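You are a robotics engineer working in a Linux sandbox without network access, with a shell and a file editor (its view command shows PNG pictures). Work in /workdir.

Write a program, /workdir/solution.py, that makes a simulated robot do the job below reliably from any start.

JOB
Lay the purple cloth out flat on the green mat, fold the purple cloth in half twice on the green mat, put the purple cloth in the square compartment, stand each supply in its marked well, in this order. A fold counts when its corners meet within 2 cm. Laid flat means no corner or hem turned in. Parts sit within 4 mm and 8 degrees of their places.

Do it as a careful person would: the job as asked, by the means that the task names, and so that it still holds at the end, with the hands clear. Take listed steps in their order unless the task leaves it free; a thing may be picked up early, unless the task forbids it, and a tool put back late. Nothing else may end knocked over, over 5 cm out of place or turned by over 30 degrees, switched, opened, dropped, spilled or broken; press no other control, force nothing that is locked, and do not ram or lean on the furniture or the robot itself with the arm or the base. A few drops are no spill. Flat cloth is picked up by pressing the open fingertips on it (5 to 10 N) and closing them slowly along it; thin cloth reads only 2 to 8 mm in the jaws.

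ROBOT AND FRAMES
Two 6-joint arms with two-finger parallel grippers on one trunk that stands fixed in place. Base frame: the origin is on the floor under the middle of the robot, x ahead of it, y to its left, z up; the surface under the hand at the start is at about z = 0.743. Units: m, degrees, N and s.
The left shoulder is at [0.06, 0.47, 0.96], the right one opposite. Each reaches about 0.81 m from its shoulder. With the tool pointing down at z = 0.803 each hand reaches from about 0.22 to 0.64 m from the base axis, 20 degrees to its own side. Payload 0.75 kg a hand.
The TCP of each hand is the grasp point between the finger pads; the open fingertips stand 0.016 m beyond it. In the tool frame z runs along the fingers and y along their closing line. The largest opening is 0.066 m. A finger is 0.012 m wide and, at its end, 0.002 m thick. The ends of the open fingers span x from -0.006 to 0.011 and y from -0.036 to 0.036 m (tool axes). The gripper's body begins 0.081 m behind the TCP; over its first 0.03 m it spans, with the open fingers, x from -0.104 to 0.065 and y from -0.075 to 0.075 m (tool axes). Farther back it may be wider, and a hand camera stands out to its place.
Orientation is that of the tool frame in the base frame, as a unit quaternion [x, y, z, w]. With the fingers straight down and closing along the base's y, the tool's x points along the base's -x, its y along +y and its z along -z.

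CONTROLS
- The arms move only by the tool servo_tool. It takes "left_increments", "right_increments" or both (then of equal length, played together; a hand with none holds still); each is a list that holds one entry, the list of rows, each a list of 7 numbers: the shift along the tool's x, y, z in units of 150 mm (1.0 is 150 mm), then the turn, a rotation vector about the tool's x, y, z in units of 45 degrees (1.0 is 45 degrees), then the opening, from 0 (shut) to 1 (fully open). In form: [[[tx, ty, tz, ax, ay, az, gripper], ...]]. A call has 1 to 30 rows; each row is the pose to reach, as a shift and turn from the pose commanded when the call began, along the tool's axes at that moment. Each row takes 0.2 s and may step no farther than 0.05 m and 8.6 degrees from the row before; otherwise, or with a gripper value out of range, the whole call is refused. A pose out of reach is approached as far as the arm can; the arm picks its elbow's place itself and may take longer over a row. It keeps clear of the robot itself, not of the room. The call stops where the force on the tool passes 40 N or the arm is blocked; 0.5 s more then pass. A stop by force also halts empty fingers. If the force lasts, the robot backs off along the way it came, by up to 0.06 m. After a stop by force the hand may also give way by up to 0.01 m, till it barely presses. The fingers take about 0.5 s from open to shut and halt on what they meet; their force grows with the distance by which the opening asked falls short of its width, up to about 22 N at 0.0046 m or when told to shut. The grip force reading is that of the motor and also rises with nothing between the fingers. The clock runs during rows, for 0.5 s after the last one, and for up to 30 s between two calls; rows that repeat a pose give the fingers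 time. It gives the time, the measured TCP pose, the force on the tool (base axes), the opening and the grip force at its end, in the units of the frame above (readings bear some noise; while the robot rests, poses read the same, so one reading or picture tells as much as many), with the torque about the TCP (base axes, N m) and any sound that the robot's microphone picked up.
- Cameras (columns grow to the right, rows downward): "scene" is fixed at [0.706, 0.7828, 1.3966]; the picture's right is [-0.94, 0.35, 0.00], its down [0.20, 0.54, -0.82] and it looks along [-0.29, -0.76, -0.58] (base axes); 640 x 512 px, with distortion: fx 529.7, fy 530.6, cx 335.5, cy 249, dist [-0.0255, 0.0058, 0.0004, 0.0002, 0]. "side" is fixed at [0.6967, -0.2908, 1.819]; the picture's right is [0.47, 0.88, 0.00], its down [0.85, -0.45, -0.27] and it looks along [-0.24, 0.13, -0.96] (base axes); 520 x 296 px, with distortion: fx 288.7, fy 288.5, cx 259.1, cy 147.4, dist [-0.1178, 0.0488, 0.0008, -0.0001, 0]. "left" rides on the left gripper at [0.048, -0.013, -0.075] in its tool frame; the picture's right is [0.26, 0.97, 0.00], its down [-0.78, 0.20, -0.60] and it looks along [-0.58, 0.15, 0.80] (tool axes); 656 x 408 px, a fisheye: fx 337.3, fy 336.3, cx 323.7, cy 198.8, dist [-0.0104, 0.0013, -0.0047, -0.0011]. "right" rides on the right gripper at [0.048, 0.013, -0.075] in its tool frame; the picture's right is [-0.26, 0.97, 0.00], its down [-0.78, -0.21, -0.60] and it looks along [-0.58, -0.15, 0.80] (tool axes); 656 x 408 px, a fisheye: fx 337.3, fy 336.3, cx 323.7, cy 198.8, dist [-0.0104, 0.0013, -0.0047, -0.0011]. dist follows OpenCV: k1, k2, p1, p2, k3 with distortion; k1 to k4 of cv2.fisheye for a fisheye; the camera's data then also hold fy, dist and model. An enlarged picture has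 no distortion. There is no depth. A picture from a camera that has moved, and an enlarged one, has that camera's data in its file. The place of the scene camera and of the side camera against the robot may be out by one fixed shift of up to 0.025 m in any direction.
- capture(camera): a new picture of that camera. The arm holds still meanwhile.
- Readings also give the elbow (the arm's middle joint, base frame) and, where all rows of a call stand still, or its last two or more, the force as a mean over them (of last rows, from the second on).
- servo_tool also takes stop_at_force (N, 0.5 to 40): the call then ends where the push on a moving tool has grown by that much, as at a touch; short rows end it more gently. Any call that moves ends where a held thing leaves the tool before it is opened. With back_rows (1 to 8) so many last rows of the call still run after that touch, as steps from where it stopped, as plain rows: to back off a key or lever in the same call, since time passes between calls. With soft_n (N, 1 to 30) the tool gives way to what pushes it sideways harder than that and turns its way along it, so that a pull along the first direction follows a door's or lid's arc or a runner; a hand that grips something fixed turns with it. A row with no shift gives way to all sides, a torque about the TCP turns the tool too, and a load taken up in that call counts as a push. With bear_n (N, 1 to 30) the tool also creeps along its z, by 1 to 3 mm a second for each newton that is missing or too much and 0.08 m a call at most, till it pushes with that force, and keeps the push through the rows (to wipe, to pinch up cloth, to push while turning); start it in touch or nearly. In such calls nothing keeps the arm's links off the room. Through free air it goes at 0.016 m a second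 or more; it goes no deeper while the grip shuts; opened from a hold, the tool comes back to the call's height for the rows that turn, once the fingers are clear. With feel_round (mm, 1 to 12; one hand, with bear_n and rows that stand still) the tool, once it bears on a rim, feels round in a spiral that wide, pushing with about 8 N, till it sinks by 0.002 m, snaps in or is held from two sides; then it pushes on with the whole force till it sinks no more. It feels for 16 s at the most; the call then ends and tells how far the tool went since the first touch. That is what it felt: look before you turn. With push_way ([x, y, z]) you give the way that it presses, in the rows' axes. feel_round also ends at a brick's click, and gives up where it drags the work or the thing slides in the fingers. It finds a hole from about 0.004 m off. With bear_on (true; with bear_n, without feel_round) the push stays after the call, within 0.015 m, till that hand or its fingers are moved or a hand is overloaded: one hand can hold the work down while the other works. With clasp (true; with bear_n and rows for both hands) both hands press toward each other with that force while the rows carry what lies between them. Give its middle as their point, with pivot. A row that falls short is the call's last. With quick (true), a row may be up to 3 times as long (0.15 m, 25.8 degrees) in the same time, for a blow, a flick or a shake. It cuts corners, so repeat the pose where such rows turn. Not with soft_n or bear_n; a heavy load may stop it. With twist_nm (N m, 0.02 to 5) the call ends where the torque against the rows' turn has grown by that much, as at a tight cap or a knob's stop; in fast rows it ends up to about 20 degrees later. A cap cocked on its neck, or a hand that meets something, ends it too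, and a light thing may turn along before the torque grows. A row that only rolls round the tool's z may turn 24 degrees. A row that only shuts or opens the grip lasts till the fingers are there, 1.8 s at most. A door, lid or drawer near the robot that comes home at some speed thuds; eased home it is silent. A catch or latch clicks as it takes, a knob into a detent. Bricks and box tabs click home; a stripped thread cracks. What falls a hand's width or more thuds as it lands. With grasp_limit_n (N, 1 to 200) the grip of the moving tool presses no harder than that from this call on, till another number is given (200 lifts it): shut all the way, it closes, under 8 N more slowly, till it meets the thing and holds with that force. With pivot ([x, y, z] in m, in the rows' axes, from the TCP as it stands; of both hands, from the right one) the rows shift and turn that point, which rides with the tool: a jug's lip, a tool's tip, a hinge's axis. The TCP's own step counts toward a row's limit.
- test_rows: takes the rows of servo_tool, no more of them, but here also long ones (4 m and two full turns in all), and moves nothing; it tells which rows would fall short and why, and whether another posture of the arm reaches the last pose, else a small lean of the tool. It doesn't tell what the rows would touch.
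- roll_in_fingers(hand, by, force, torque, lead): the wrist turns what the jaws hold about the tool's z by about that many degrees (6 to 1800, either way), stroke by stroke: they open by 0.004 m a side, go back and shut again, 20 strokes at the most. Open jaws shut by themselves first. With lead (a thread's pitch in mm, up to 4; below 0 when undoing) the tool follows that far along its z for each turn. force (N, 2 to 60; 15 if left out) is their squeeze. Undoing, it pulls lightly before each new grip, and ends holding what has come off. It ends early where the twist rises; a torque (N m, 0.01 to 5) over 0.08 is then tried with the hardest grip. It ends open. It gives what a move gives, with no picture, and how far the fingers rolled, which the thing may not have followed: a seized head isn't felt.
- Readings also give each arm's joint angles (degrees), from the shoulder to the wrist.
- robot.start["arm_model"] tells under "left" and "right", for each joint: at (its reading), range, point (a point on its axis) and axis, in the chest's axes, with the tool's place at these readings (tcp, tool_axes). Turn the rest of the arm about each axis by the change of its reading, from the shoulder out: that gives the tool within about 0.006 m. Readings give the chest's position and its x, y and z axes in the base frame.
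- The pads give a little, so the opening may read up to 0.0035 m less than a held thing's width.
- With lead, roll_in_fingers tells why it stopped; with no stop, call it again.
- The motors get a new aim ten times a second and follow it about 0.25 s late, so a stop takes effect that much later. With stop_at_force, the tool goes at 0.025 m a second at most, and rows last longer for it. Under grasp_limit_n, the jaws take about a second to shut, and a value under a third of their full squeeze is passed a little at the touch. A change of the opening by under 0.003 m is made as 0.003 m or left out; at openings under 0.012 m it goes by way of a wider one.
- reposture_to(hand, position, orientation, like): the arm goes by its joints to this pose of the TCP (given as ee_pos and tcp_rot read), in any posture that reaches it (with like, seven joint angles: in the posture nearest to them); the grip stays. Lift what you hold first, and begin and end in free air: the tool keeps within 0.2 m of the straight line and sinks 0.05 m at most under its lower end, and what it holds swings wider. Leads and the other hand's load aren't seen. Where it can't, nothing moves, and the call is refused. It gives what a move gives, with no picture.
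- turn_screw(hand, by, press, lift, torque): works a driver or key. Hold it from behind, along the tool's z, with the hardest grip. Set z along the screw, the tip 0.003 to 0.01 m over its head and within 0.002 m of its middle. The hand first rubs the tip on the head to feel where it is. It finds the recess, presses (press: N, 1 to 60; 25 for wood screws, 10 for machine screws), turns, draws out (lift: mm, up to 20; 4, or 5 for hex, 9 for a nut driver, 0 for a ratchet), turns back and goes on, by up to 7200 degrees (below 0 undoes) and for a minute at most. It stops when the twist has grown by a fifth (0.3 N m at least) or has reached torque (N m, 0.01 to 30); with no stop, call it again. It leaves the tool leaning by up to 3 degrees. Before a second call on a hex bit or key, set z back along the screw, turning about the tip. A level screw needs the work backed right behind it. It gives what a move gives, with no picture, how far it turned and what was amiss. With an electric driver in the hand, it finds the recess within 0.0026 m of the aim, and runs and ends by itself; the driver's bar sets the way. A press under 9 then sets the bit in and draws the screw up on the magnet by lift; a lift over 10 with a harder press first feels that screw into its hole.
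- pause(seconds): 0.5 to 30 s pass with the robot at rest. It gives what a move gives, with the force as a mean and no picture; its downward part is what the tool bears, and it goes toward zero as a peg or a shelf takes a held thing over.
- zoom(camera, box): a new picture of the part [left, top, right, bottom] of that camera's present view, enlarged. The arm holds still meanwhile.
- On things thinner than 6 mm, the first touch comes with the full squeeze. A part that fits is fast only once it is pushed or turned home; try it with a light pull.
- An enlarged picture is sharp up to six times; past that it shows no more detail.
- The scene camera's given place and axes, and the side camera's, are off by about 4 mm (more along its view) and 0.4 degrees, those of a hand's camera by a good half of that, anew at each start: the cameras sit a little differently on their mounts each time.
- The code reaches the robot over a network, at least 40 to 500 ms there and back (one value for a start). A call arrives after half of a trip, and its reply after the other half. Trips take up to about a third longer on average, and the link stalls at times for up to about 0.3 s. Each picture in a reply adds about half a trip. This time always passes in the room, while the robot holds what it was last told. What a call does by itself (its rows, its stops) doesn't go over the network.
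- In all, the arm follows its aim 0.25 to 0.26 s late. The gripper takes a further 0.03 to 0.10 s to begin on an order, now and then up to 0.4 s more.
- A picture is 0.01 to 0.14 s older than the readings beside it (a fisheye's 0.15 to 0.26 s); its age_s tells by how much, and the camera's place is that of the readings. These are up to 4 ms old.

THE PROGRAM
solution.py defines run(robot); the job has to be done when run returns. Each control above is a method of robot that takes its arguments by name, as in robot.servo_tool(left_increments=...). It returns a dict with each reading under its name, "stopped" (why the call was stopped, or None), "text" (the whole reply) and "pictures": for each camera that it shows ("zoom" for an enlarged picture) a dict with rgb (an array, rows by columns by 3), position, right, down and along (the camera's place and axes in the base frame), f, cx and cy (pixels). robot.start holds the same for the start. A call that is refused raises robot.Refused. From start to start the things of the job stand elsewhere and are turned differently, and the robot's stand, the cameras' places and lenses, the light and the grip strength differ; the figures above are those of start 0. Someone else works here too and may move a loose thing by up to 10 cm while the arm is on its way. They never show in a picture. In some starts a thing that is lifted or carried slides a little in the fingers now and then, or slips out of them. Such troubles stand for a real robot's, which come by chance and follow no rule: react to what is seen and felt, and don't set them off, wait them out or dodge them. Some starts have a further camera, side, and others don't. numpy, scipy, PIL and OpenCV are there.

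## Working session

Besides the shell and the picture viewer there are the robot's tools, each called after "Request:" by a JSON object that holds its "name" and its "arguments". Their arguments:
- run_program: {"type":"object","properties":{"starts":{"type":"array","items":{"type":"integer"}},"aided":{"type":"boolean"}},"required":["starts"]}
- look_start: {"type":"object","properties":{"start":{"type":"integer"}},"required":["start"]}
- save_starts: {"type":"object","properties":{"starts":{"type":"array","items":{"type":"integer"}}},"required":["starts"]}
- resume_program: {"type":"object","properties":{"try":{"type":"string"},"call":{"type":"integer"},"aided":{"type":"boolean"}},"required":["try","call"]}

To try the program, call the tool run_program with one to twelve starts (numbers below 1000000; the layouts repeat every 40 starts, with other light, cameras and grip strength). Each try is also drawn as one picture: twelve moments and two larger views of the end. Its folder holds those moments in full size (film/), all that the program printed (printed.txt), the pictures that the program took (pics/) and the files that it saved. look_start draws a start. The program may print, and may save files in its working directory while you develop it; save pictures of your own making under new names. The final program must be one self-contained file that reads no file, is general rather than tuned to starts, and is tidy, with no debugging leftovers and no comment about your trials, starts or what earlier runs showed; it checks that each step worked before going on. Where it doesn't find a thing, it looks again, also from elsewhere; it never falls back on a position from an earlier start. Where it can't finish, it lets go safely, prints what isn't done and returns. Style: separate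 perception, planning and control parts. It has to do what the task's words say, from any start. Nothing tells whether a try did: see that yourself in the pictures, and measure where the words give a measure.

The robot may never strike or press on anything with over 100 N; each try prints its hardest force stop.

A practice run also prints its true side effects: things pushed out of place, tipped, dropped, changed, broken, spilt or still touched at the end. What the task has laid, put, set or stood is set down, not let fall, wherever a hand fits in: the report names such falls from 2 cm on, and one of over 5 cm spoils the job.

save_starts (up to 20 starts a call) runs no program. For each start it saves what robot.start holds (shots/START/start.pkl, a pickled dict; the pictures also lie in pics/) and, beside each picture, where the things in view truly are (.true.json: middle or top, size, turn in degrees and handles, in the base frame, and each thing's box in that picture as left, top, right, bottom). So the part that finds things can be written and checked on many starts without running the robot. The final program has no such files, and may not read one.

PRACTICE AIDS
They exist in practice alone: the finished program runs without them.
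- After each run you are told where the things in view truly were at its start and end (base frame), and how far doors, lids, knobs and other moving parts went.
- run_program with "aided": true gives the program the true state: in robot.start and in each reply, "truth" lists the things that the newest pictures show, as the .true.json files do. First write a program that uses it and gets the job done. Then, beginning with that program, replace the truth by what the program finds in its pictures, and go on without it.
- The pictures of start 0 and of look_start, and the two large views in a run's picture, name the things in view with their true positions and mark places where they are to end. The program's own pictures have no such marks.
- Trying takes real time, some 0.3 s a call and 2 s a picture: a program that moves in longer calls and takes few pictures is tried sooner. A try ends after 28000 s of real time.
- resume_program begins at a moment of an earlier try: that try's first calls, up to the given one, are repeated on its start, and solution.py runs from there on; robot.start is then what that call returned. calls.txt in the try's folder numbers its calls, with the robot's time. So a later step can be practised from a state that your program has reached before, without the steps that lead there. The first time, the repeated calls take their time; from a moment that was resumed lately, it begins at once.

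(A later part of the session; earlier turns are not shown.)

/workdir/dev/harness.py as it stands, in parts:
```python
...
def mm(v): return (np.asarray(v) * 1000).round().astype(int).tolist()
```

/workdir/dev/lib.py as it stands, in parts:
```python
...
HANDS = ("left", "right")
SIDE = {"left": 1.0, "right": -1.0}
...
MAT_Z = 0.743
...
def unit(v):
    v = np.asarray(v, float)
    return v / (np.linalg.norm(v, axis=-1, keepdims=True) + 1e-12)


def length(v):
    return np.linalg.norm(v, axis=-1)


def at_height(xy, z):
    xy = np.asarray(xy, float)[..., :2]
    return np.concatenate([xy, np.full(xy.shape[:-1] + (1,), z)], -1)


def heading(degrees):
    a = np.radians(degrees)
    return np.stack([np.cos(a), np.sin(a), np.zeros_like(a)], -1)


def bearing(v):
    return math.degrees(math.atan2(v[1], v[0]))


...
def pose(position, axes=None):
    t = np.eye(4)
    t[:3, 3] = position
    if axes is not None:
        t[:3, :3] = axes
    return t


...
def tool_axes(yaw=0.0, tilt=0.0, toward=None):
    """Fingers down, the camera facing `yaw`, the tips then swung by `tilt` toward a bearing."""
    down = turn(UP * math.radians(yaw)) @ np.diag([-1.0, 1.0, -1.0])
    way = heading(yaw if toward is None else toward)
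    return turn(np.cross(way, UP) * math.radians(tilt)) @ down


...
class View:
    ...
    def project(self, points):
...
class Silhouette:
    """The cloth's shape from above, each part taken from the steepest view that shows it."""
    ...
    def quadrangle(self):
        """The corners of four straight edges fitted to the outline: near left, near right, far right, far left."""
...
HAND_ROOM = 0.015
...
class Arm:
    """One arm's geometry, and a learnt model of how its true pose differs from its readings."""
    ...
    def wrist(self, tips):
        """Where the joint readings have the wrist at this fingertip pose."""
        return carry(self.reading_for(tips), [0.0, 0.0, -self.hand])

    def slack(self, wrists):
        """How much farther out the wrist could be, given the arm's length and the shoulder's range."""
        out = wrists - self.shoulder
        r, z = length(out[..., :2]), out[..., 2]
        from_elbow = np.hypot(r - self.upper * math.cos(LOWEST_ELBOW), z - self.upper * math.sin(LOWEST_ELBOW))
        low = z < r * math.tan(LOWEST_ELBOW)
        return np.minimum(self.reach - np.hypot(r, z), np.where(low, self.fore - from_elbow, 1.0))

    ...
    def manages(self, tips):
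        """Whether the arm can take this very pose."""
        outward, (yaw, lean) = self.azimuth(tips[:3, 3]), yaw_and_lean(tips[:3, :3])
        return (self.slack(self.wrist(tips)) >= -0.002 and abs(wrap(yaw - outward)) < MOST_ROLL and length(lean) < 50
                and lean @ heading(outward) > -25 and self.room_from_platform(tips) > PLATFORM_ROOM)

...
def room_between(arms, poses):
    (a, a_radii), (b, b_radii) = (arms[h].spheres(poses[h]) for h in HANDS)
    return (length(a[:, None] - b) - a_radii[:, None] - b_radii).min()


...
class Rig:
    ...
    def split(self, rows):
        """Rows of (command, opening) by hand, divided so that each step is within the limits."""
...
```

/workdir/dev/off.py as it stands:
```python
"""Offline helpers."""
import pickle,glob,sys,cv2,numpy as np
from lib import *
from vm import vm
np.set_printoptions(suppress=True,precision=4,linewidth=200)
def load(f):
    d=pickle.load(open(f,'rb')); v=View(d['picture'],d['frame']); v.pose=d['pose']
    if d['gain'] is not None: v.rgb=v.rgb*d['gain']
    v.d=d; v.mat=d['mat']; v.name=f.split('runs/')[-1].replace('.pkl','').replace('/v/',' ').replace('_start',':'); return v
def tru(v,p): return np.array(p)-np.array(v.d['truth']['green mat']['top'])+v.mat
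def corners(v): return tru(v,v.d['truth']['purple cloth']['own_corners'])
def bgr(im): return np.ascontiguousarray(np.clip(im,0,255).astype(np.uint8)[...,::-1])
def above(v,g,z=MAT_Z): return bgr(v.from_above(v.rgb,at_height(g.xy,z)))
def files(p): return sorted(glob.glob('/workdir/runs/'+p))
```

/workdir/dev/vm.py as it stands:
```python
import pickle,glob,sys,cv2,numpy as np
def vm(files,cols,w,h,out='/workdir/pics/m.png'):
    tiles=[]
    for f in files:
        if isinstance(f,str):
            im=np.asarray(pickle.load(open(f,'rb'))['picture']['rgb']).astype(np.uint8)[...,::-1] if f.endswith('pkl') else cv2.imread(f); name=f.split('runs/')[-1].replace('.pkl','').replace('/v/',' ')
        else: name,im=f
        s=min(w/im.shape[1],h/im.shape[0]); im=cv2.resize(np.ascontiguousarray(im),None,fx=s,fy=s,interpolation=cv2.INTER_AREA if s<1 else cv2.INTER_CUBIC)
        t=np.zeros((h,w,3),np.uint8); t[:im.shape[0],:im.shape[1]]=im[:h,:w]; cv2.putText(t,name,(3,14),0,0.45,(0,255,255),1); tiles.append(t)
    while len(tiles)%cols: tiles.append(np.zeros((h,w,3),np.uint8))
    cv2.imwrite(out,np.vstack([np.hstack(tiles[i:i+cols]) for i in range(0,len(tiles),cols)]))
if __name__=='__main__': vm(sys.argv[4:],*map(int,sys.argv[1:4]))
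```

```bash
cd /workdir/dev; cat > /tmp/c.py <<'E'
from off import *
cases=[("034_start130",162,3),("034_start132",174,3),("034_start132",250,2),("034_start133",159,3),("034_start133",159,2),("034_start133",254,0),("033_start50",211,3),("033_start98",101,1),("033_start98",219,2),("032_start45",194,0),("032_start45",282,3),("032_start54",163,1)]
rows=[]
for r,n,k in cases:
    fs=[f for f in files(r+'/v/*_s*.pkl') if n-1<=int(f.split('/')[-1][:3])<=n]; vs=[load(f) for f in fs]
    s=Silhouette(vs,vs[0].mat); c=at_height(s.quadrangle()[k],MAT_Z); ims=[]
    for v in vs:
        px=v.project(c+np.array(list(itertools.product((-.04,.04),(-.04,.04),(0,))))+unit(at_height(s.centre,MAT_Z)-c)*0.025); m=px.mean(0); h=int(np.ptp(px,axis=0).max()/2)
        im=cv2.getRectSubPix(bgr(v.rgb*1.3),(2*h,2*h),tuple(map(float,m))); ims.append(cv2.resize(im,(250,250),interpolation=cv2.INTER_CUBIC))
    im=np.hstack(ims); cs=corners(vs[-1]); d=cs[length(cs-c).argmin()]-c
    cv2.putText(im,"%s %d %s"%(r[4:],n,mm(d)),(4,14),0,0.5,(0,255,255),1); rows.append(im)
cv2.imwrite('/workdir/pics/m.png',np.vstack([np.hstack(rows[i:i+3]) for i in range(0,12,3)]))
E
PYTHONPATH=. python3 /tmp/c.py
```

```text
Traceback (most recent call last):
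  File "/tmp/c.py", line 1, in <module>
    from off import *
  File "/workdir/dev/off.py", line 2, in <module>
    import pickle,glob,sys,cv2,numpy as np
ModuleNotFoundError: No module named 'cv2'
```

View /workdir/pics/m.png

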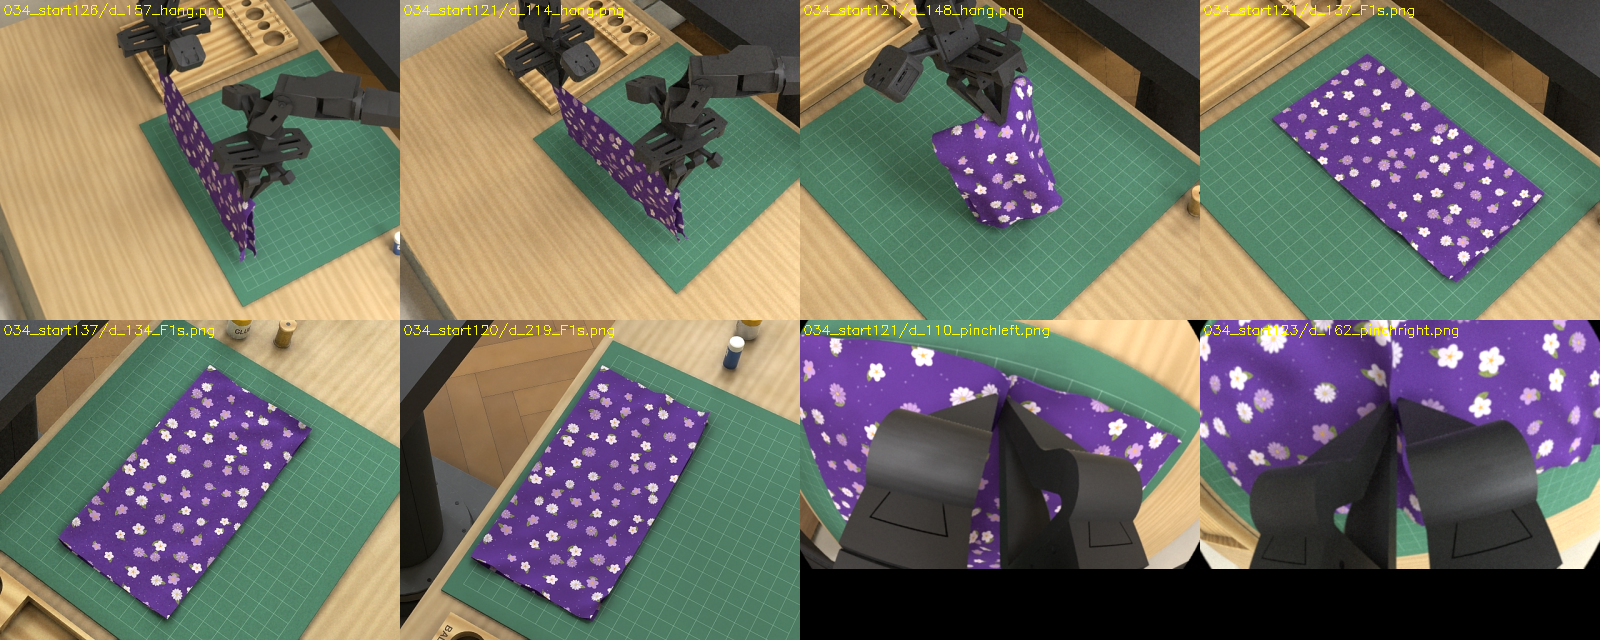

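```bash
cd /workdir/dev; python3 - < /tmp/c.py
```

```text
Traceback (most recent call last):
  File "<stdin>", line 11, in <module>
NameError: name 'mm' is not defined. Did you mean: 'vm'?
```

View /workdir/pics/m.png

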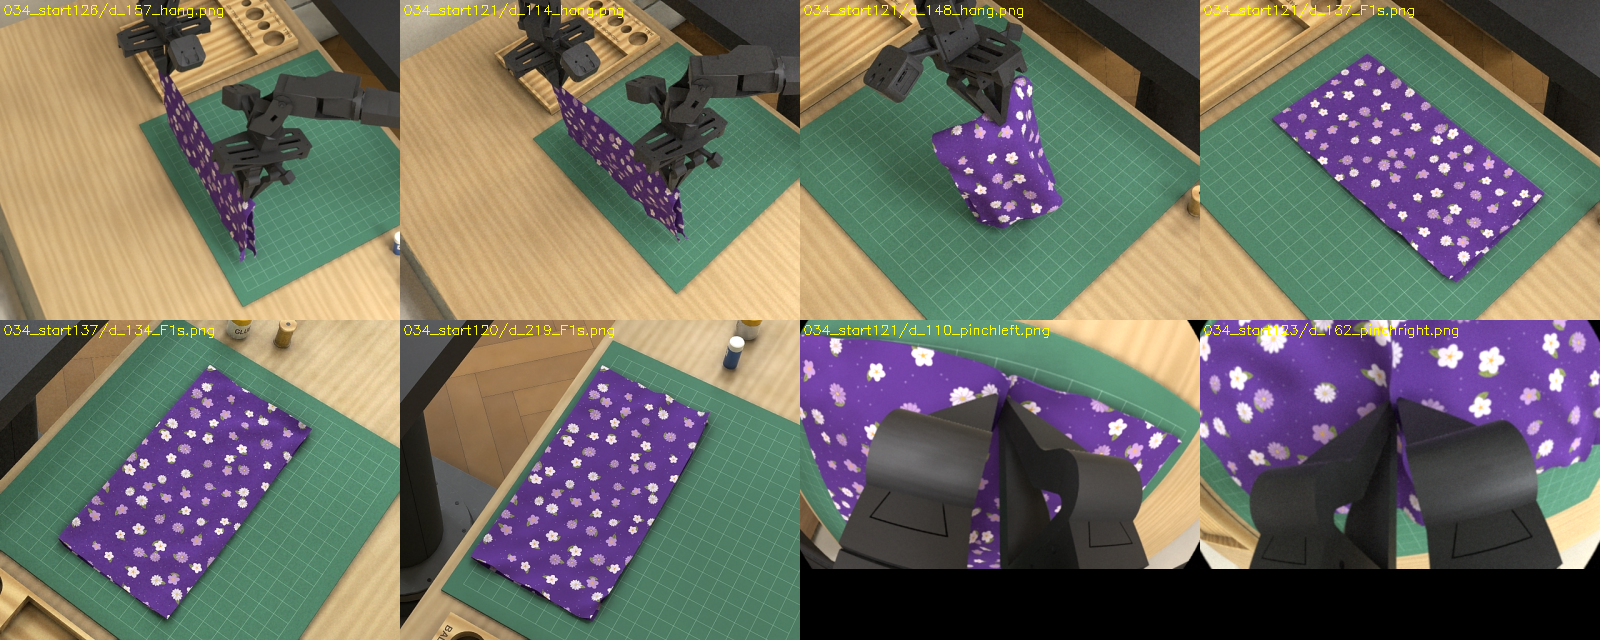

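```bash
cd /workdir/dev; echo 'def mm(v): return (np.asarray(v)*1000).round().astype(int).tolist()' >> off.py; rm /workdir/pics/m.png; python3 - < /tmp/c.py; ls /workdir/pics/m.png
```

```text
/workdir/pics/m.png
```

View /workdir/pics/m.png

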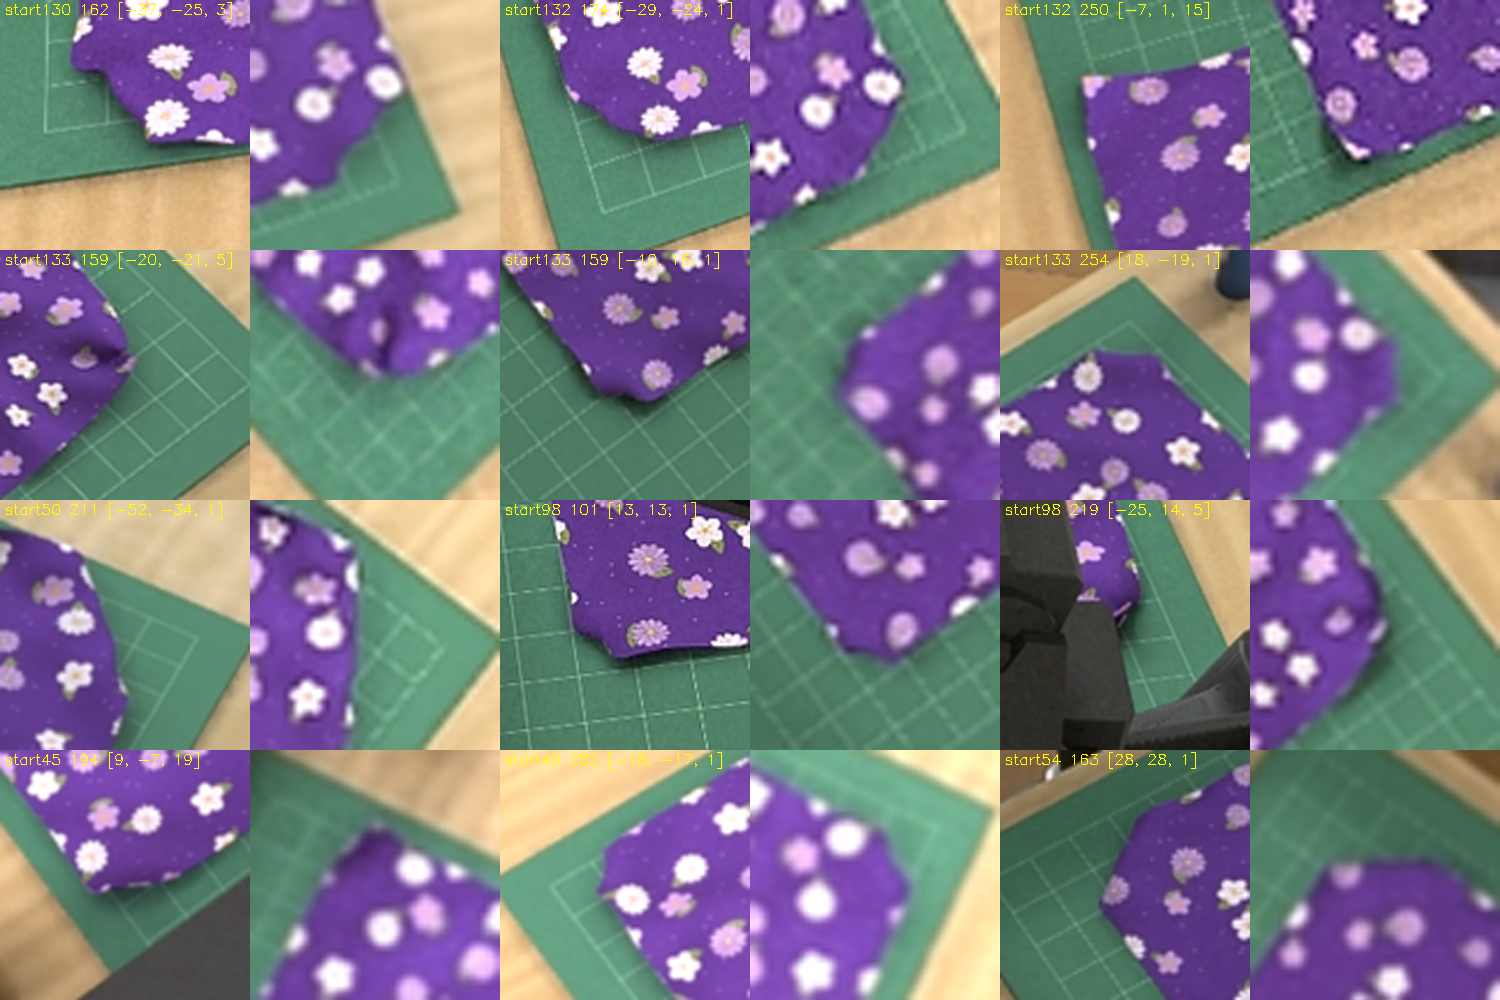

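```bash
cd /workdir/dev; cat > /tmp/r.py <<'E'
from off import *
c=pickle.load(open('/workdir/runs/034_start121/ck_cal.pkl','rb'))
arms={}
for h in HANDS:
    a=Arm.__new__(Arm); a.__dict__.update(c['arms'][h]); arms[h]=a
a=arms['right']; print(a.shoulder, arms['left'].shoulder)
for z in (0.0,0.02,0.05,0.1,0.17):
    print(z,[ (t,round(max(r for r in np.arange(0.4,0.9,0.005) if a.slack(a.wrist(pose(at_height(a.shoulder+heading(40)*r,MAT_Z+z),tool_axes(40,t))))>-0.002),3)) for t in (0,10,20,30,40,50,60)])
def pair(centre,line,half,flip):
    best=None
    for tl,tr in sorted(itertools.product(range(0,43,3),repeat=2),key=lambda p:p[0]**2+p[1]**2):
        hold={}
        for h,t in zip(HANDS,(tl,tr)):
            inward=bearing(-SIDE[h]*line)
            hold[h]=pose(at_height(centre,MAT_Z)+SIDE[h]*line*half,tool_axes(inward+180*(h in flip),t,inward))
        if all(arms[h].manages(hold[h]) for h in HANDS) and room_between(arms,hold)>HAND_ROOM: return tl,tr
for x in (0.405,0.45,0.495):
  for y in (-0.08,-0.04,0.0):
    print(x,y,[(b,pair([x,y],heading(b),0.0675,())) for b in (45,60,90,120,135,150)])
E
python3 - < /tmp/r.py
```

```text
[ 0.0598 -0.4699  0.9599] [0.06   0.4701 0.9599]
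0.0 [(0, np.float64(0.6)), (10, np.float64(0.64)), (20, np.float64(0.67)), (30, np.float64(0.7)), (40, np.float64(0.725)), (50, np.float64(0.74)), (60, np.float64(0.74))]
0.02 [(0, np.float64(0.6)), (10, np.float64(0.64)), (20, np.float64(0.675)), (30, np.float64(0.71)), (40, np.float64(0.73)), (50, np.float64(0.75)), (60, np.float64(0.755))]
0.05 [(0, np.float64(0.6)), (10, np.float64(0.64)), (20, np.float64(0.675)), (30, np.float64(0.71)), (40, np.float64(0.74)), (50, np.float64(0.76)), (60, np.float64(0.77))]
0.1 [(0, np.float64(0.595)), (10, np.float64(0.63)), (20, np.float64(0.67)), (30, np.float64(0.705)), (40, np.float64(0.74)), (50, np.float64(0.77)), (60, np.float64(0.79))]
0.17 [(0, np.float64(0.58)), (10, np.float64(0.615)), (20, np.float64(0.655)), (30, np.float64(0.695)), (40, np.float64(0.73)), (50, np.float64(0.76)), (60, np.float64(0.79))]
0.405 -0.08 [(45, None), (60, (30, 18)), (90, (24, 24)), (120, (24, 24)), (135, (24, 24)), (150, (24, 24))]
0.405 -0.04 [(45, None), (60, (24, 24)), (90, (24, 24)), (120, (24, 24)), (135, (24, 24)), (150, (24, 24))]
0.405 0.0 [(45, (24, 24)), (60, (24, 24)), (90, (24, 24)), (120, (24, 24)), (135, (24, 24)), (150, (36, 9))]
0.45 -0.08 [(45, None), (60, None), (90, (24, 24)), (120, (24, 24)), (135, (24, 24)), (150, (30, 18))]
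0.45 -0.04 [(45, None), (60, None), (90, (24, 24)), (120, (24, 24)), (135, (24, 24)), (150, (39, 6))]
0.45 0.0 [(45, None), (60, (24, 24)), (90, (24, 24)), (120, (24, 24)), (135, None), (150, None)]
0.495 -0.08 [(45, None), (60, None), (90, (24, 24)), (120, (24, 24)), (135, (33, 15)), (150, None)]
0.495 -0.04 [(45, None), (60, None), (90, (24, 24)), (120, (24, 24)), (135, None), (150, None)]
0.495 0.0 [(45, None), (60, None), (90, (24, 24)), (120, None), (135, None), (150, None)]
```

```bash
cd /workdir/dev; cat src/35_supply_view* src/55_supply_plan* src/80_supply_moves*; cat e21.py
```

```text
# ======================================================================================
# Perception: the supplies and the case
# ======================================================================================

# A supply is a cylinder or the ball. `ends` are the radii of its top and foot, `cap` is the height of the part that
# has the top's colour, and `well` the place of its marked well along the case's row of wells.
Supply = collections.namedtuple("Supply", "name radius height ends cap top side well")
BALL = Supply("foam ball", 0.022, 0.044, (0.022, 0.022), 0.0, "white", "white", 0.0808)
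SUPPLIES = (Supply("glue pot", 0.016, 0.042, (0.0152, 0.0159), 0.013, "yellow", "white", -0.0823),
            Supply("pin tube", 0.010, 0.048, (0.0098, 0.0098), 0.010, "white", "blue", -0.0433),
            Supply("ribbon roll", 0.019, 0.030, (0.0185, 0.0187), 0.002, "red", "red", -0.0043),
            Supply("thread bobbin", 0.0125, 0.040, (0.0121, 0.0124), 0.004, "wood", "gold", 0.0369), BALL)

# Where a supply is: its middle, and the unit vector from its foot to its top.
Stance = collections.namedtuple("Stance", "centre axis")

RIM_Z = TABLE_Z + 0.024
WELL_DEPTH = 0.016
WELL_PLAY = 0.0008
COMPARTMENT = np.array([0.153, 0.0, -0.019])
COMPARTMENT_HALF = 0.104


def carried(move, stance):
    return Stance(carry(move, stance.centre), move[:3, :3] @ stance.axis)


def ramp(values, none, full):
    return np.clip((values - none) / (full - none), 0.0, 1.0)


def supply_colours(view):
    """From 0 to 1, how much each pixel has each colour of the supplies, and the robot's dark grey."""
    red, blue, bright = view.tints()
    warmth, grain = red - blue, view.pixel_size(view.on_plane(view.size * [0.5, 0.3], MAT_Z + 0.04))
    ring = cv2.morphologyEx(np.pad(disc(min(0.0055 / grain, 30)), 1), cv2.MORPH_GRADIENT, disc(1))
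    wood = (red > 0.03) & (red < 0.55) & (blue < -0.12)
    return {"red": ramp(red, 0.35, 0.6) * ramp(np.abs(blue), 0.45, 0.3),
            "blue": ramp(warmth, 0.0, -0.25) * ramp(blue, -0.08, 0.04) * ramp(red, 0.05, -0.05),
            "white": ramp(warmth, 0.48, 0.15) * ramp(red, -0.2, -0.1) * ramp(blue, 0.2, 0.1) * ramp(bright, 70, 110),
            "yellow": wood * ramp(blue, -0.4, -0.85) * ramp(bright, 80, 130),
            "gold": wood * ramp(warmth, 0.3, 0.9) * ramp(warmth, 1.9, 1.5) * ramp(bright, 200, 150),
            "wood": wood,
            "dot": morph(bright < 0.8 * cv2.erode(wood * bright, ring), cv2.MORPH_DILATE, 0.002 / grain),
            "grey": morph((np.abs(red) < 0.25) & (np.abs(blue) < 0.25) & (bright < 95), cv2.MORPH_OPEN, 4)}


class Figure:
    """Points on a supply that a camera would see, for one stance or an array of stances."""

    def __init__(self, supply, stance, eye):
        self.supply = supply
        self.centre, self.axis = (np.asarray(v)[..., None, :] for v in stance)
        self.radius, self.half, self.ends = supply.radius, supply.height / 2, supply.ends
        to_eye = eye - self.centre
        if supply is BALL:
            self.axis, self.half = unit(to_eye), 0.0
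            self.radius = supply.radius / np.sqrt(1 - np.minimum(supply.radius / length(to_eye), 0.9) ** 2)
            self.ends = (self.radius, self.radius)
        self.aside = unit(np.cross(self.axis, to_eye + [1e-5, 0.0, 0.0]))
        self.front = np.cross(self.aside, self.axis)
        self.above, self.before = (to_eye * self.axis).sum(-1), (to_eye * self.front).sum(-1)
        self.limb = np.arccos(self.radius / np.maximum(self.before, self.radius))

    def points(self, angles, radii, heights):
        angles, radii, heights = (v[..., None] for v in np.broadcast_arrays(angles, radii, heights))
        return self.centre + radii * (np.cos(angles) * self.front + np.sin(angles) * self.aside) + heights * self.axis

    def outline(self, count, margin=0.0):
        """A loop round the figure: an arc of each end, and the two flanks."""
        arc, flank, parts = np.linspace(-1, 1, count), np.linspace(1, -1, count // 4 + 2)[1:-1], []
        for end, radius in zip((1, -1), self.ends):
            facing = end * self.above > self.half
            parts.append(self.points(np.where(facing, np.pi - end * arc * (np.pi - self.limb), end * arc * self.limb),
                                     radius + margin, end * (self.half + margin / 2)))
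            parts.append(self.points(end * self.limb, self.radius + margin, end * flank * self.half))
        return np.concatenate(parts, -2)

    def patches(self):
        """(colour, points, apparent size) of each part of the surface."""
        spiral, lattice = np.arange(10), np.linspace(0.1, 0.9, 9)
        found = []
        for end, colour in ((1, self.supply.top), (-1, self.supply.side)):
            size = np.pi * self.radius * np.maximum(end * self.above - self.half, 0.0)
            found.append((colour, self.points(2.4 * spiral, self.radius * np.sqrt((spiral + 2) / 15), end * self.half), size))
            if self.supply.top == "wood":
                found.append(("dot", self.points([0.0], 0.0, end * self.half), 2 * size))
        neck = self.half - self.supply.cap
        for colour, low, high in ((self.supply.side, -self.half, neck), (self.supply.top, neck, self.half)):
            points = self.points(self.limb * 0.5 * (np.arange(9) % 3 - 1), 0.92 * self.radius, low + lattice * (high - low))
            found.append((colour, points, 2 * (high - low) * np.maximum(self.before - self.radius, 0.0)))
        return found


def likeness(sights, supply, stances):
    """From 0 to 1, how well (view, colours) pairs show the supply's colours at each stance and not around it."""
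    totals, weights = collections.defaultdict(lambda: 0.03), collections.defaultdict(lambda: 0.1)
    for view, colours in sights:
        figure = Figure(supply, stances, view.eye)
        around, patches = view.project(figure.outline(8, 0.004)), figure.patches()
        whole = sum(size[..., 0] for _, _, size in patches) + 1e-9
        for colour, points, size in patches:
            pixels, share = view.project(points), size[..., 0] / whole
            inside = sample(colours[colour], pixels, 0.0)
            outside = 0.0 if colour == "wood" else sample(colours[colour], around, 0.0).mean(-1)
            totals[colour] += share * (inside.mean(-1) - outside)
            weights[colour] += share * np.maximum(inside, 1 - sample(colours["grey"], pixels, 1.0)).mean(-1)
    return np.exp(np.mean([np.log(np.maximum(totals[c] / weights[c], 0.02)) for c in totals], 0))


def resting(supply, places, axes, ground):
    """The stances of a supply that rests at each of the places with each of the axes."""
    places, axes = np.repeat(places, len(axes), 0), np.tile(axes, (len(places), 1))
    rise = np.where(np.abs(axes[:, 2]) > 0.5, supply.height / 2, supply.radius)
    return Stance(np.column_stack([places, ground(places) + rise]), axes)


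def find_supply(sights, supply, places, ground):
    """The stance, standing or lying near one of the places, that the views bear out; or None."""
    places = places[np.argsort(-likeness(sights, supply, resting(supply, places, [UP], ground)))[:120]]
    found = []
    for axes in ([UP], heading(np.arange(0, 360, 15)))[:1 if supply is BALL else 2]:
        coarse = resting(supply, places, axes, ground)
        best = likeness(sights, supply, coarse).argmax()
        turned = turn(np.outer(np.radians([0, 6, -6, 12, -12]), UP)) @ coarse.axis[best]
        fine = resting(supply, Grid(coarse.centre[best], 0.008, 0.001).xy.reshape(-1, 2), turned, ground)
        scores = likeness(sights, supply, fine)
        top = scores > scores.max() - 0.02
        found.append((scores.max() - 0.06 * bool(found), Stance(fine.centre[top].mean(0), unit(fine.axis[top].mean(0)))))
    score, stance = max(found, key=lambda entry: entry[0])
    find_supply.scores = [round(float(s), 2) for s, _ in found]  #D
    return stance if score > 0.4 else None


def fit_supply(view, supply, stance, prior, reaches=(0.004, 0.002, 0.001), lowest=0.0):
    """The stance refined on the supply's outline above `lowest`, and the share of that outline that fits."""
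    twist, level = np.zeros(6), np.log(view.rgb + 25)
    for reach in reaches:
        move = nudge(twist, stance.centre)
        figure = Figure(supply, carried(move, stance), view.eye)
        points = figure.outline(60)
        pixels = view.project(points)
        runs = np.roll(pixels, -1, 0) - np.roll(pixels, 1, 0)
        normals, points = across(unit(runs)), carry(np.linalg.inv(move), points)
        edges, contrast = snap(level, pixels, normals, max(reach / view.pixel_size(stance.centre), 2.0))
        on_end = np.abs((points - stance.centre) @ stance.axis) > figure.half - 0.001
        extent = length(runs) / 8 * on_end * (points[:, 2] > lowest) * view.shows(edges, 4)
        weights = np.sqrt(extent) * (contrast > 0.03)

        def misfit(trial):
            return ((view.project(carry(nudge(trial, stance.centre), points)) - edges) * normals).sum(1) * weights

        twist, _, rest = robust_fit(misfit, prior, (reach * 1500, reach * 700), twist)
    share = extent[np.abs(rest) < 2.0 * weights].sum() / (extent.sum() + 1e-9)
    return carried(nudge(twist, stance.centre), stance), share


def is_seated(view, supply, case):
    """Whether a hand's picture shows the supply upright on the floor of its well."""
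    seat = Stance(well_of(case, supply) + UP * (supply.height / 2 - WELL_DEPTH), UP)
    stance, share = fit_supply(view, supply, seat, twist_prior(0.003, 2.0), lowest=RIM_Z)
    is_seated.fit = (mm(stance.centre - seat.centre), round(tilt_of(stance.axis)), round(float(share), 2))  #D
    return share > 0.6 and length(stance.centre - seat.centre) < 0.0045 and tilt_of(stance.axis) < 8


def well_of(case, supply):
    return carry(case, [0.0, supply.well, 0.0])


def find_case(views, centre, half, supplies=SUPPLIES, yaw=0.0):
    """The pose of the middle of the case's row of wells, going by the given supplies' empty wells; or None."""
    grid, spokes = Grid(centre, half, 0.002), heading(np.arange(0, 360, 30))[:, :2]
    levels = [view.from_above(np.log(blur(view.rgb[..., 0], 0.8) + 10), at_height(grid.xy, RIM_Z), np.nan) for view in views]

    def beside(image, offset):
        return np.roll(image, -np.round(offset[1::-1] / grid.step).astype(int), (0, 1))

    roundness = {}
    for s in supplies:
        steps = [[beside(level, d * (s.radius + 0.004)) - beside(level, d * (s.radius - 0.002)) for d in spokes] for level in levels]
        roundness[s] = np.clip(np.nan_to_num(steps) / 0.25, -1, 1).mean(1).max(0)
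    found = []
    for swing in range(-40, 41, 2):
        score = np.mean([beside(roundness[s], s.well * heading(yaw + swing + 90)) for s in supplies], 0)
        place = at_height(grid.xy.reshape(-1, 2)[blur(score, 0.7).argmax()], RIM_Z)
        found.append((score.max() - abs(swing) / 1000, pose(place, turn(UP * math.radians(yaw + swing)))))
    score, case = max(found, key=lambda entry: entry[0])
    find_case.score = round(float(score), 2)  #D
    return case if score > 0.65 else None


def fit_wells(view, case, supplies, held=None, reaches=(0.004, 0.0015)):
    """The case's pose refined on the rims of empty wells, and how many whole rims' worth of them fit.

    `held` is the supply in the hand and its stance.
    """
    covered = np.zeros(view.rgb.shape[:2], np.uint8)
    if held:
        cv2.fillPoly(covered, [view.project(Figure(*held, view.eye).outline(24, 0.0012)).astype(np.int32)], 1)
    spokes = np.tile(heading(np.arange(0, 360, 5)), (len(supplies), 1))
    rims = np.vstack([well_of(case, s) + spokes[:72] * (s.radius + WELL_PLAY) for s in supplies])
    wood, level = supply_colours(view)["wood"], np.sqrt(view.rgb[..., 0] + 5)
    twist, pivot = np.zeros(6), rims.mean(0)
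    prior = np.diag(np.array([0.004, 0.004, 0.0003, 1e-4, 1e-4, 0.03]) ** -2.0)
    for reach in reaches:
        points = carry(nudge(twist, pivot), rims)
        pixels = view.project(points)
        normals = across(unit(view.project(points + 0.0002 * np.cross(UP, spokes)) - pixels))
        edges, rise = snap(level, pixels, normals, max(reach / view.pixel_size(pivot), 2.0))
        good = view.shows(edges, 4) & (rise > 0.2) & (sample(wood, edges + 4 * normals) > 0.5)
        good &= np.maximum(sample(covered, edges), sample(covered, pixels)) < 0.5

        def misfit(trial):
            return ((view.project(carry(nudge(trial, pivot), rims)) - edges) * normals).sum(1) * good

        twist, _, rest = robust_fit(misfit, prior, (reach * 1000, reach * 500), twist)
    return nudge(twist, pivot) @ case, (good & (np.abs(rest) < 1.0)).sum() / 72
# ======================================================================================
# Planning: grasps on the supplies and their ways
# ======================================================================================

RIGHTING_TILT = 48.0


def ground_under(places, mat):
    return np.where((np.abs(places[..., :2] - mat[:2]) < MAT_HALF).all(-1), MAT_Z, TABLE_Z)


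def handover_place(mat):
    """The place on the mat where the left hand stands a supply for the right one."""
    return np.array([max(mat[0] - 0.16, 0.33), 0.0, MAT_Z])


def is_standing(stance):
    return tilt_of(stance.axis) < 45


def grip_point(supply, stance):
    """Where the fingertips hold a supply from above: high enough to stay over the rim of its well."""
    if not is_standing(stance):
        return stance.centre - UP * 0.006
    depth = 0.026 if supply is BALL else min(0.018, supply.height - WELL_DEPTH - 0.003)
    return stance.centre + stance.axis * (supply.height / 2 - depth)


def grasp_from_above(arm, supply, stance, others, liked_yaw):
    """The fingertip pose with the most room between the other supplies and the least turn; or None."""
    point, options = grip_point(supply, stance), []
    yaws = liked_yaw + np.arange(-180, 180, 10) if is_standing(stance) else bearing(stance.axis) + np.array([0, 180])
    for yaw in yaws:
        tips = arm.level_pose(point, yaw)
        if tips is not None:
            fingers = point + np.outer([-1, 1], tips[:3, 1]) * (supply.radius + 0.016)
            room = min([length((fingers - other.centre)[:, :2]).min() - s.radius for s, other in others.items()] + [0.025])
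            options.append((abs(wrap(yaw - liked_yaw)) / 30 + tilt_of(tips[:3, 2]) / 10 - 400 * room, tips))
    return min(options, key=lambda option: option[0])[1] if options else None


def righting_grasp(arm, stance, mat):
    """The slanting grasp from which a supply that lies on the mat can be stood up; or None."""
    axes = tool_axes(bearing(-stance.axis), RIGHTING_TILT)
    tips = pose(stance.centre + 0.008 * axes[:, 2], axes)
    return tips if (np.abs(stance.centre - mat)[:2] < MAT_HALF - 0.02).all() and arm.manages(tips) else None


def pose_to_place(arm, grip, centre, liked_yaw, upright=True):
    """A fingertip pose that has the supply, held with this stance in the fingertips' frame, at a place; or None."""
    axes = tool_axes()
    if upright:
        axis = axes @ grip.axis
        axes = turn(unit(np.cross(axis, UP)) * math.acos(np.clip(axis[2], -1, 1))) @ axes
    for extra in sorted(range(-180, 180, 10), key=abs):
        turned = turn(UP * math.radians(liked_yaw + extra)) @ axes
        tips = pose(centre - turned @ grip.centre, turned)
        if arm.manages(tips):
            return tips
    return None


def carrying_height(supply, start, end, others):
    """How far to lift a supply on its way: little, unless it has to pass over another one."""
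    way = np.linspace(start, end, 60)
    close = any(length((way - other.centre)[:, :2]).min() < supply.radius + s.radius + 0.008 for s, other in others.items())
    return 0.058 if close else 0.028


def way_into_well(supply, level, case, lean):
    """Poses that dip the foot's edge into the well, draw it to the wall and right it there.

    `level` is the pose with the supply upright and its foot level with the rim.
    """
    side = case[:3, 0]
    edge = well_of(case, supply) + side * supply.radius
    steps = ((0.003, -0.003, 1.0), (0.003, 0.0, 1.0), (0.002, 0.003, 1.0), (-0.001, 0.004, 1.0), (-0.0015, 0.005, 0.6),
             (-0.001, 0.006, 0.3), (-0.0005, 0.008, 0.0))
    return [nudge(np.append(-side * back * bool(lean) - UP * depth, np.cross(UP, side) * math.radians(lean * share)), edge) @ level
            for back, depth, share in steps]
# ======================================================================================
# Control: handling the supplies
# ======================================================================================

RESTING_PRIOR = np.diag(np.array([0.004, 0.004, 0.0015, 0.005, 0.005, 0.1]) ** -2.0)
GRIP_PRIOR = np.diag(np.array([0.003, 0.001, 0.003, 0.01, 0.08, 0.01]) ** -2.0)
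LIKED_YAW = {"left": -50.0, "right": 90.0}


def views_of(rig, hand, centre, half):
    """Ever more views of a part of the table: first the fixed cameras', then the hand's from two sides."""
    views = [rig.look_at(camera, at_height(box_corners(centre, half), MAT_Z)) for camera in rig.fixed]
    if "side" in rig.fixed:
        yield views
    for side in (SIDE[hand], -SIDE[hand]):
        above = at_height(centre, MAT_Z + 0.22) + [0.0, 0.1 * side, 0.0]
        rig.go({hand: [rig.arms[hand].reaching(above, -90 * side)]}, opening=FULL_OPENING, rest=True)
        views.append(rig.look(hand))
        park(rig, [hand])
        yield views


def survey_case(rig, mat, empty=SUPPLIES, last=None):
    """The case's pose, searched for beside the mat or round where it last was."""
    centre, half, yaw = (mat + [-0.1, -0.37, 0.0], 0.24, 0.0) if last is None else (last[:3, 3], 0.22, bearing(last[:3, 0]))
    for views in views_of(rig, "right", centre, half):
        case = find_case(views, centre, half, empty, yaw)
        if case is not None:
            say("RES case", find_case.score, case_error(case))  #D
            return case
    raise Setback("the case's wells were not found")


def survey_supplies(rig, mat, wanted):
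    """The stances of those of the wanted supplies that are found on the mat or to its left."""
    found, centre, half = {}, mat + [-0.05, 0.39, 0.0], np.array([0.24, 0.26])
    for views in views_of(rig, "left", centre, half):
        sights = [(view, supply_colours(view)) for view in views]
        for supply in (s for s in wanted if s not in found):
            places = Grid(centre, half, 0.005).xy.reshape(-1, 2)
            for other in found.values():
                places = places[length(places - other.centre[:2]) > 0.025]
            stance = find_supply(sights, supply, places, lambda xy: ground_under(xy, mat))
            say("RES survey", supply.name, find_supply.scores, stance and mm(stance.centre - true_centre(supply)))  #D
            if stance:
                found[supply] = stance
        if len(found) == len(wanted):
            break
    return found


def sight_supply(rig, hand, supply, near, mat):
    """The stance of a resting supply from the picture of the hand that hovers by it."""
    view = rig.look(hand)
    places = Grid(near, 0.11, 0.004).xy.reshape(-1, 2)
    stance = find_supply([(view, supply_colours(view))], supply, places, lambda xy: ground_under(xy, mat))
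    if stance is None:
        raise Setback(f"the {supply.name} is no longer where it was")
    fitted, share = fit_supply(view, supply, stance, RESTING_PRIOR)
    say("  sight", hand, supply.name, find_supply.scores, round(share, 2), mm(fitted.centre - true_centre(supply)), "moved", mm(fitted.centre - near))  #D
    return fitted if share > 0.6 else stance


def check_grip(rig, hand, supply):
    if not 2 * supply.radius - 0.011 < rig.gap(hand) < 2 * supply.radius + 0.003:
        raise Setback(f"the {supply.name} is not in the fingers")


def sight_grip(rig, hand, supply, grip, view):
    """The held supply's stance in the fingertips' frame."""
    check_grip(rig, hand, supply)
    if supply is BALL:
        return grip
    tips = rig.tips(hand)
    axes = np.kron(np.eye(2), tips[:3, :3])
    for reaches in ((0.003, 0.0015, 0.001), (0.009, 0.005, 0.003, 0.001)):
        stance, share = fit_supply(view, supply, carried(tips, grip), axes @ GRIP_PRIOR @ axes.T, reaches)
        say("  grip", round(share, 2), (carried(np.linalg.inv(tips), stance).centre * 1000).round(1), round(tilt_of(stance.axis), 1), "err", mm(stance.centre - true_centre(supply)), true_tilt(supply), rig.gap(hand))  #D
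        if share > 0.7:
            return carried(np.linalg.inv(tips), stance)
    return grip


def take_supply(rig, hand, supply, stance, others, mat):
    """Hover over a supply until it is seen under the fingers, then grasp it; gives its stance in their frame."""
    arm, opening = rig.arms[hand], min(2 * supply.radius + 0.022, FULL_OPENING)
    expected = None
    for _ in range(4):
        tips = None if is_standing(stance) else righting_grasp(arm, stance, mat)
        tips = grasp_from_above(arm, supply, stance, others, LIKED_YAW[hand]) if tips is None else tips
        if tips is None:
            raise Setback(f"the {supply.name} is out of reach")
        hover = pose(at_height(tips[:3, 3], max(MAT_Z + 0.066, stance.centre[2] + 0.04)), tips[:3, :3])
        if expected and length(stance.centre - expected.centre) < 0.008 and stance.axis @ expected.axis > 0.9:
            rig.go({hand: [shifted(hover, -UP * 0.008), tips]}, pace=0.02, rest=True)
            rig.settle({hand: tips}, 0.0015, 1)
            rig.grip([hand], [0.0] * 3, grasp_limit_n=5 if supply is BALL else 18)
            check_grip(rig, hand, supply)
            grip = carried(np.linalg.inv(rig.tips(hand)), stance)
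            return Stance(grip.centre * [1, 0, 1], unit(grip.axis * [1, 0, 1]))
        rig.go({hand: ([] if expected else [shifted(hover, UP * 0.05)]) + [hover]}, opening=opening, rest=True)
        expected, stance = stance, sight_supply(rig, hand, supply, stance.centre, mat)
    raise Setback(f"the {supply.name} could not be made out")


def open_and_rise(rig, hand, supply):
    width = 2 * supply.radius
    rig.grip([hand], [width + 0.004, width + 0.004, min(width + 0.02, FULL_OPENING)], grasp_limit_n=200)
    tips = rig.tips(hand)
    rig.go({hand: [shifted(tips, -0.04 * tips[:3, 2])]}, pace=0.02, rest=True)


def move_onto_mat(rig, hand, supply, grip, others, mat):
    """Stand the held supply at the hand-over place, or else lay it where it can be stood up; gives its stance."""
    arm, start, place = rig.arms[hand], rig.tips(hand), handover_place(mat)
    upright = abs(grip.axis[2]) > 0.5
    if abs(grip.axis[2]) < 0.9:
        place = place + [0.0, 0.12 * SIDE[hand], 0.0]
    yaw = LIKED_YAW[hand] if abs(grip.axis[2]) >= 0.9 else arm.azimuth(place) + 90 * np.sign(
        wrap(yaw_and_lean(start[:3, :3])[0] - arm.azimuth(start[:3, 3])))
    centre = place + UP * (supply.height / 2 if upright else supply.radius)
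    end = pose_to_place(arm, grip, centre, yaw, upright)
    if end is None:
        raise Setback(f"the {supply.name} cannot be set down")
    lift = carrying_height(supply, start[:3, 3], place, others)
    rig.go({hand: [shifted(start, UP * lift), shifted(end, UP * (lift + max(start[2, 3] - end[2, 3], 0.0))),
                   shifted(end, UP * 0.012)]}, pace=0.03, rest=True)
    grip = sight_grip(rig, hand, supply, grip, rig.look(hand))
    better = pose_to_place(arm, grip, centre, yaw, upright)
    rig.go({hand: [shifted(end if better is None else better, -UP * 0.0005)]}, pace=0.005, rest=True)
    stance = carried(rig.tips(hand), grip)
    open_and_rise(rig, hand, supply)
    park(rig, [hand])
    return stance


def sight_well(rig, supply, grip, case, empty):
    """Carry the supply low along the compartment to beside its well, and refine the case's pose from there."""
    arm = rig.arms["right"]
    for count in range(3):
        offsets = [[0.065, 0.17, 0.015]] * (count == 0) + [[0.062, supply.well + 0.005, 0.015]]
        poses = [pose_to_place(arm, grip, carry(case, offset) + UP * supply.height / 2, bearing(case[:3, 1])) for offset in offsets]
        if any(tips is None for tips in poses):
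            break
        rig.go({"right": poses}, pace=0.03, rest=True)
        check_grip(rig, "right", supply)
        view = rig.look("right")
        fitted, rims = fit_wells(view, case, [supply], (supply, carried(rig.tips("right"), grip)), (0.006, 0.003, 0.0015))
        say("  side look", round(rims, 2), case_error(case), case_error(fitted))  #D
        if rims > 0.6:
            return fitted
        around = at_height(box_corners(case[:3, 3], 0.22), MAT_Z)
        case = find_case([view] + [rig.look_at(c, around) for c in rig.fixed], case[:3, 3], 0.22, empty, bearing(case[:3, 0]))
        if case is None:
            break
    raise Setback(f"the well of the {supply.name} was not found")


def stand_in_well(rig, supply, grip, case, empty):
    """Put the supply in the right hand into its well; gives the case's pose as last seen."""
    hand, arm = "right", rig.arms["right"]

    def level_with_rim():
        tips = pose_to_place(arm, grip, well_of(case, supply) + UP * supply.height / 2, bearing(case[:3, 1]))
        if tips is None:
            raise Setback(f"the well of the {supply.name} is out of reach")
        return tips

    rig.go({hand: [shifted(rig.tips(hand), UP * 0.03)]}, rest=True)
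    grip = sight_grip(rig, hand, supply, grip, rig.look(hand))
    case = sight_well(rig, supply, grip, case, empty)
    for _ in range(4):
        rig.go({hand: [shifted(level_with_rim(), UP * 0.015 + case[:3, 1] * 0.004)]}, pace=0.02, rest=True)
        view = rig.look(hand)
        grip = sight_grip(rig, hand, supply, grip, view)
        fitted, rims = fit_wells(view, case, [supply], (supply, carried(rig.tips(hand), grip)), (0.003, 0.0015))
        say("  near look", round(rims, 2), ((well_of(fitted, supply) - well_of(case, supply)) * 1000).round(1))  #D
        case = fitted if rims > 0.2 else case
        level = level_with_rim()
        way = way_into_well(supply, level, case, 0.0 if supply is BALL else VARIANT["lean"])
        rig.settle({hand: way[0]}, 0.0006)
        rig.go({hand: way[1:]}, pace=0.003, rest=True)
        view, tips = rig.look(hand), rig.tips(hand)
        expected = carried(tips, grip)
        axes = np.kron(np.eye(2), tips[:3, :3])
        stance, share = fit_supply(view, supply, expected, axes @ GRIP_PRIOR @ axes.T, (0.006, 0.003, 0.001), RIM_Z + 0.004)
        stance = stance if share > 0.6 and supply is not BALL else expected
        depth = RIM_Z + supply.height / 2 - stance.centre[2]
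        say("RES entered", supply.name, VARIANT["lean"], "depth", mm(depth), "tilt", round(tilt_of(stance.axis)), round(share, 2), "true", mm(RIM_Z + supply.height / 2 - true_centre(supply)[2]), true_tilt(supply), rig.force(hand).round(), err(rig, {hand: way[-1]}), case_error(case))  #D
        if depth > 0.004 and tilt_of(stance.axis) < 12:
            rig.go({hand: [shifted(level, -UP * (WELL_DEPTH - 0.001))]}, pace=0.004, rest=True)
            open_and_rise(rig, hand, supply)
            return case
        rig.go({hand: [shifted(tips, UP * 0.02)]}, pace=0.02)
    raise Setback(f"the {supply.name} would not go into its well")


def stow_supply(rig, supply, stance, others, case, empty, mat):
    """Bring a supply to its well by way of the mat; gives the case's pose as last seen."""
    for _ in range(5):
        hand = "right" if stance.centre[1] < 0.03 and rig.arms["right"].manages(pose(stance.centre, tool_axes(90, 12))) else "left"
        grip = take_supply(rig, hand, supply, stance, others, mat)
        if hand == "right" and grip.axis[2] < -0.9:
            case = stand_in_well(rig, supply, grip, case, empty)
            seated = is_seated(rig.look(hand), supply, case)
            say("RES seated", supply.name, seated, is_seated.fit, "true", seat_error(supply), true_tilt(supply))  #D
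            park(rig, [hand])
            if seated:
                return case
            break
        stance = move_onto_mat(rig, hand, supply, grip, others, mat)
    raise Setback(f"the {supply.name} does not stand in its well")
DEADLINE = 3300
def experiment(robot):
    n = start_number(); VARIANT.update(curl_inset=0.02, bite=(0.026, 0.036)[n % 2], aside=(0.0, 0.03)[n // 2 % 2], lean=(0.0, 18.0)[n // 4 % 2])
    rig = Rig(robot); park(rig); SPY.mat = mat = locate_mat(rig); calibrate_arms(rig, mat); park(rig); checkpoint(rig, "cal"); say("RES", VARIANT)
    for bite in (0.022, 0.03, 0.038, 0.03):
        if fetch_heap(rig, mat, bite): break
    for attempt in range(2):
        try:
            shape = lay_flat(rig, mat); note_flat(); checkpoint(rig, "flat")
            shape = first_fold(rig, shape, mat); draw(shape, {}, "F1"); checkpoint(rig, "F1"); say("RES fold1", mm(shape.sides()))
            shape = second_fold(rig, shape, mat); draw(shape, {}, "F2"); checkpoint(rig, "F2"); say("RES fold2", mm(shape.sides()))
            shape = stow_cloth(rig, shape, mat); draw(shape, {}, "box"); stacked(rig, "boxed", heading(-90.0)); checkpoint(rig, "box")
            break
        except Setback as why:
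            say("RES SETBACK", why); retreat(rig, mat)
    else: return
    case, waiting, stances = survey_case(rig, mat), list(SUPPLIES), {}
    for _ in range(8):
        if not waiting: break
        stances = stances or survey_supplies(rig, mat, waiting)
        if not stances: break
        supply = min(stances, key=lambda s: length(stances[s].centre - handover_place(mat))); stance = stances.pop(supply)
        try: case = stow_supply(rig, supply, stance, stances, case, waiting, mat); waiting.remove(supply)
        except Setback as why:
            say("RES SETBACK", why); retreat(rig, mat); stances = {}
    say("RES END", [s.name for s in waiting])
```

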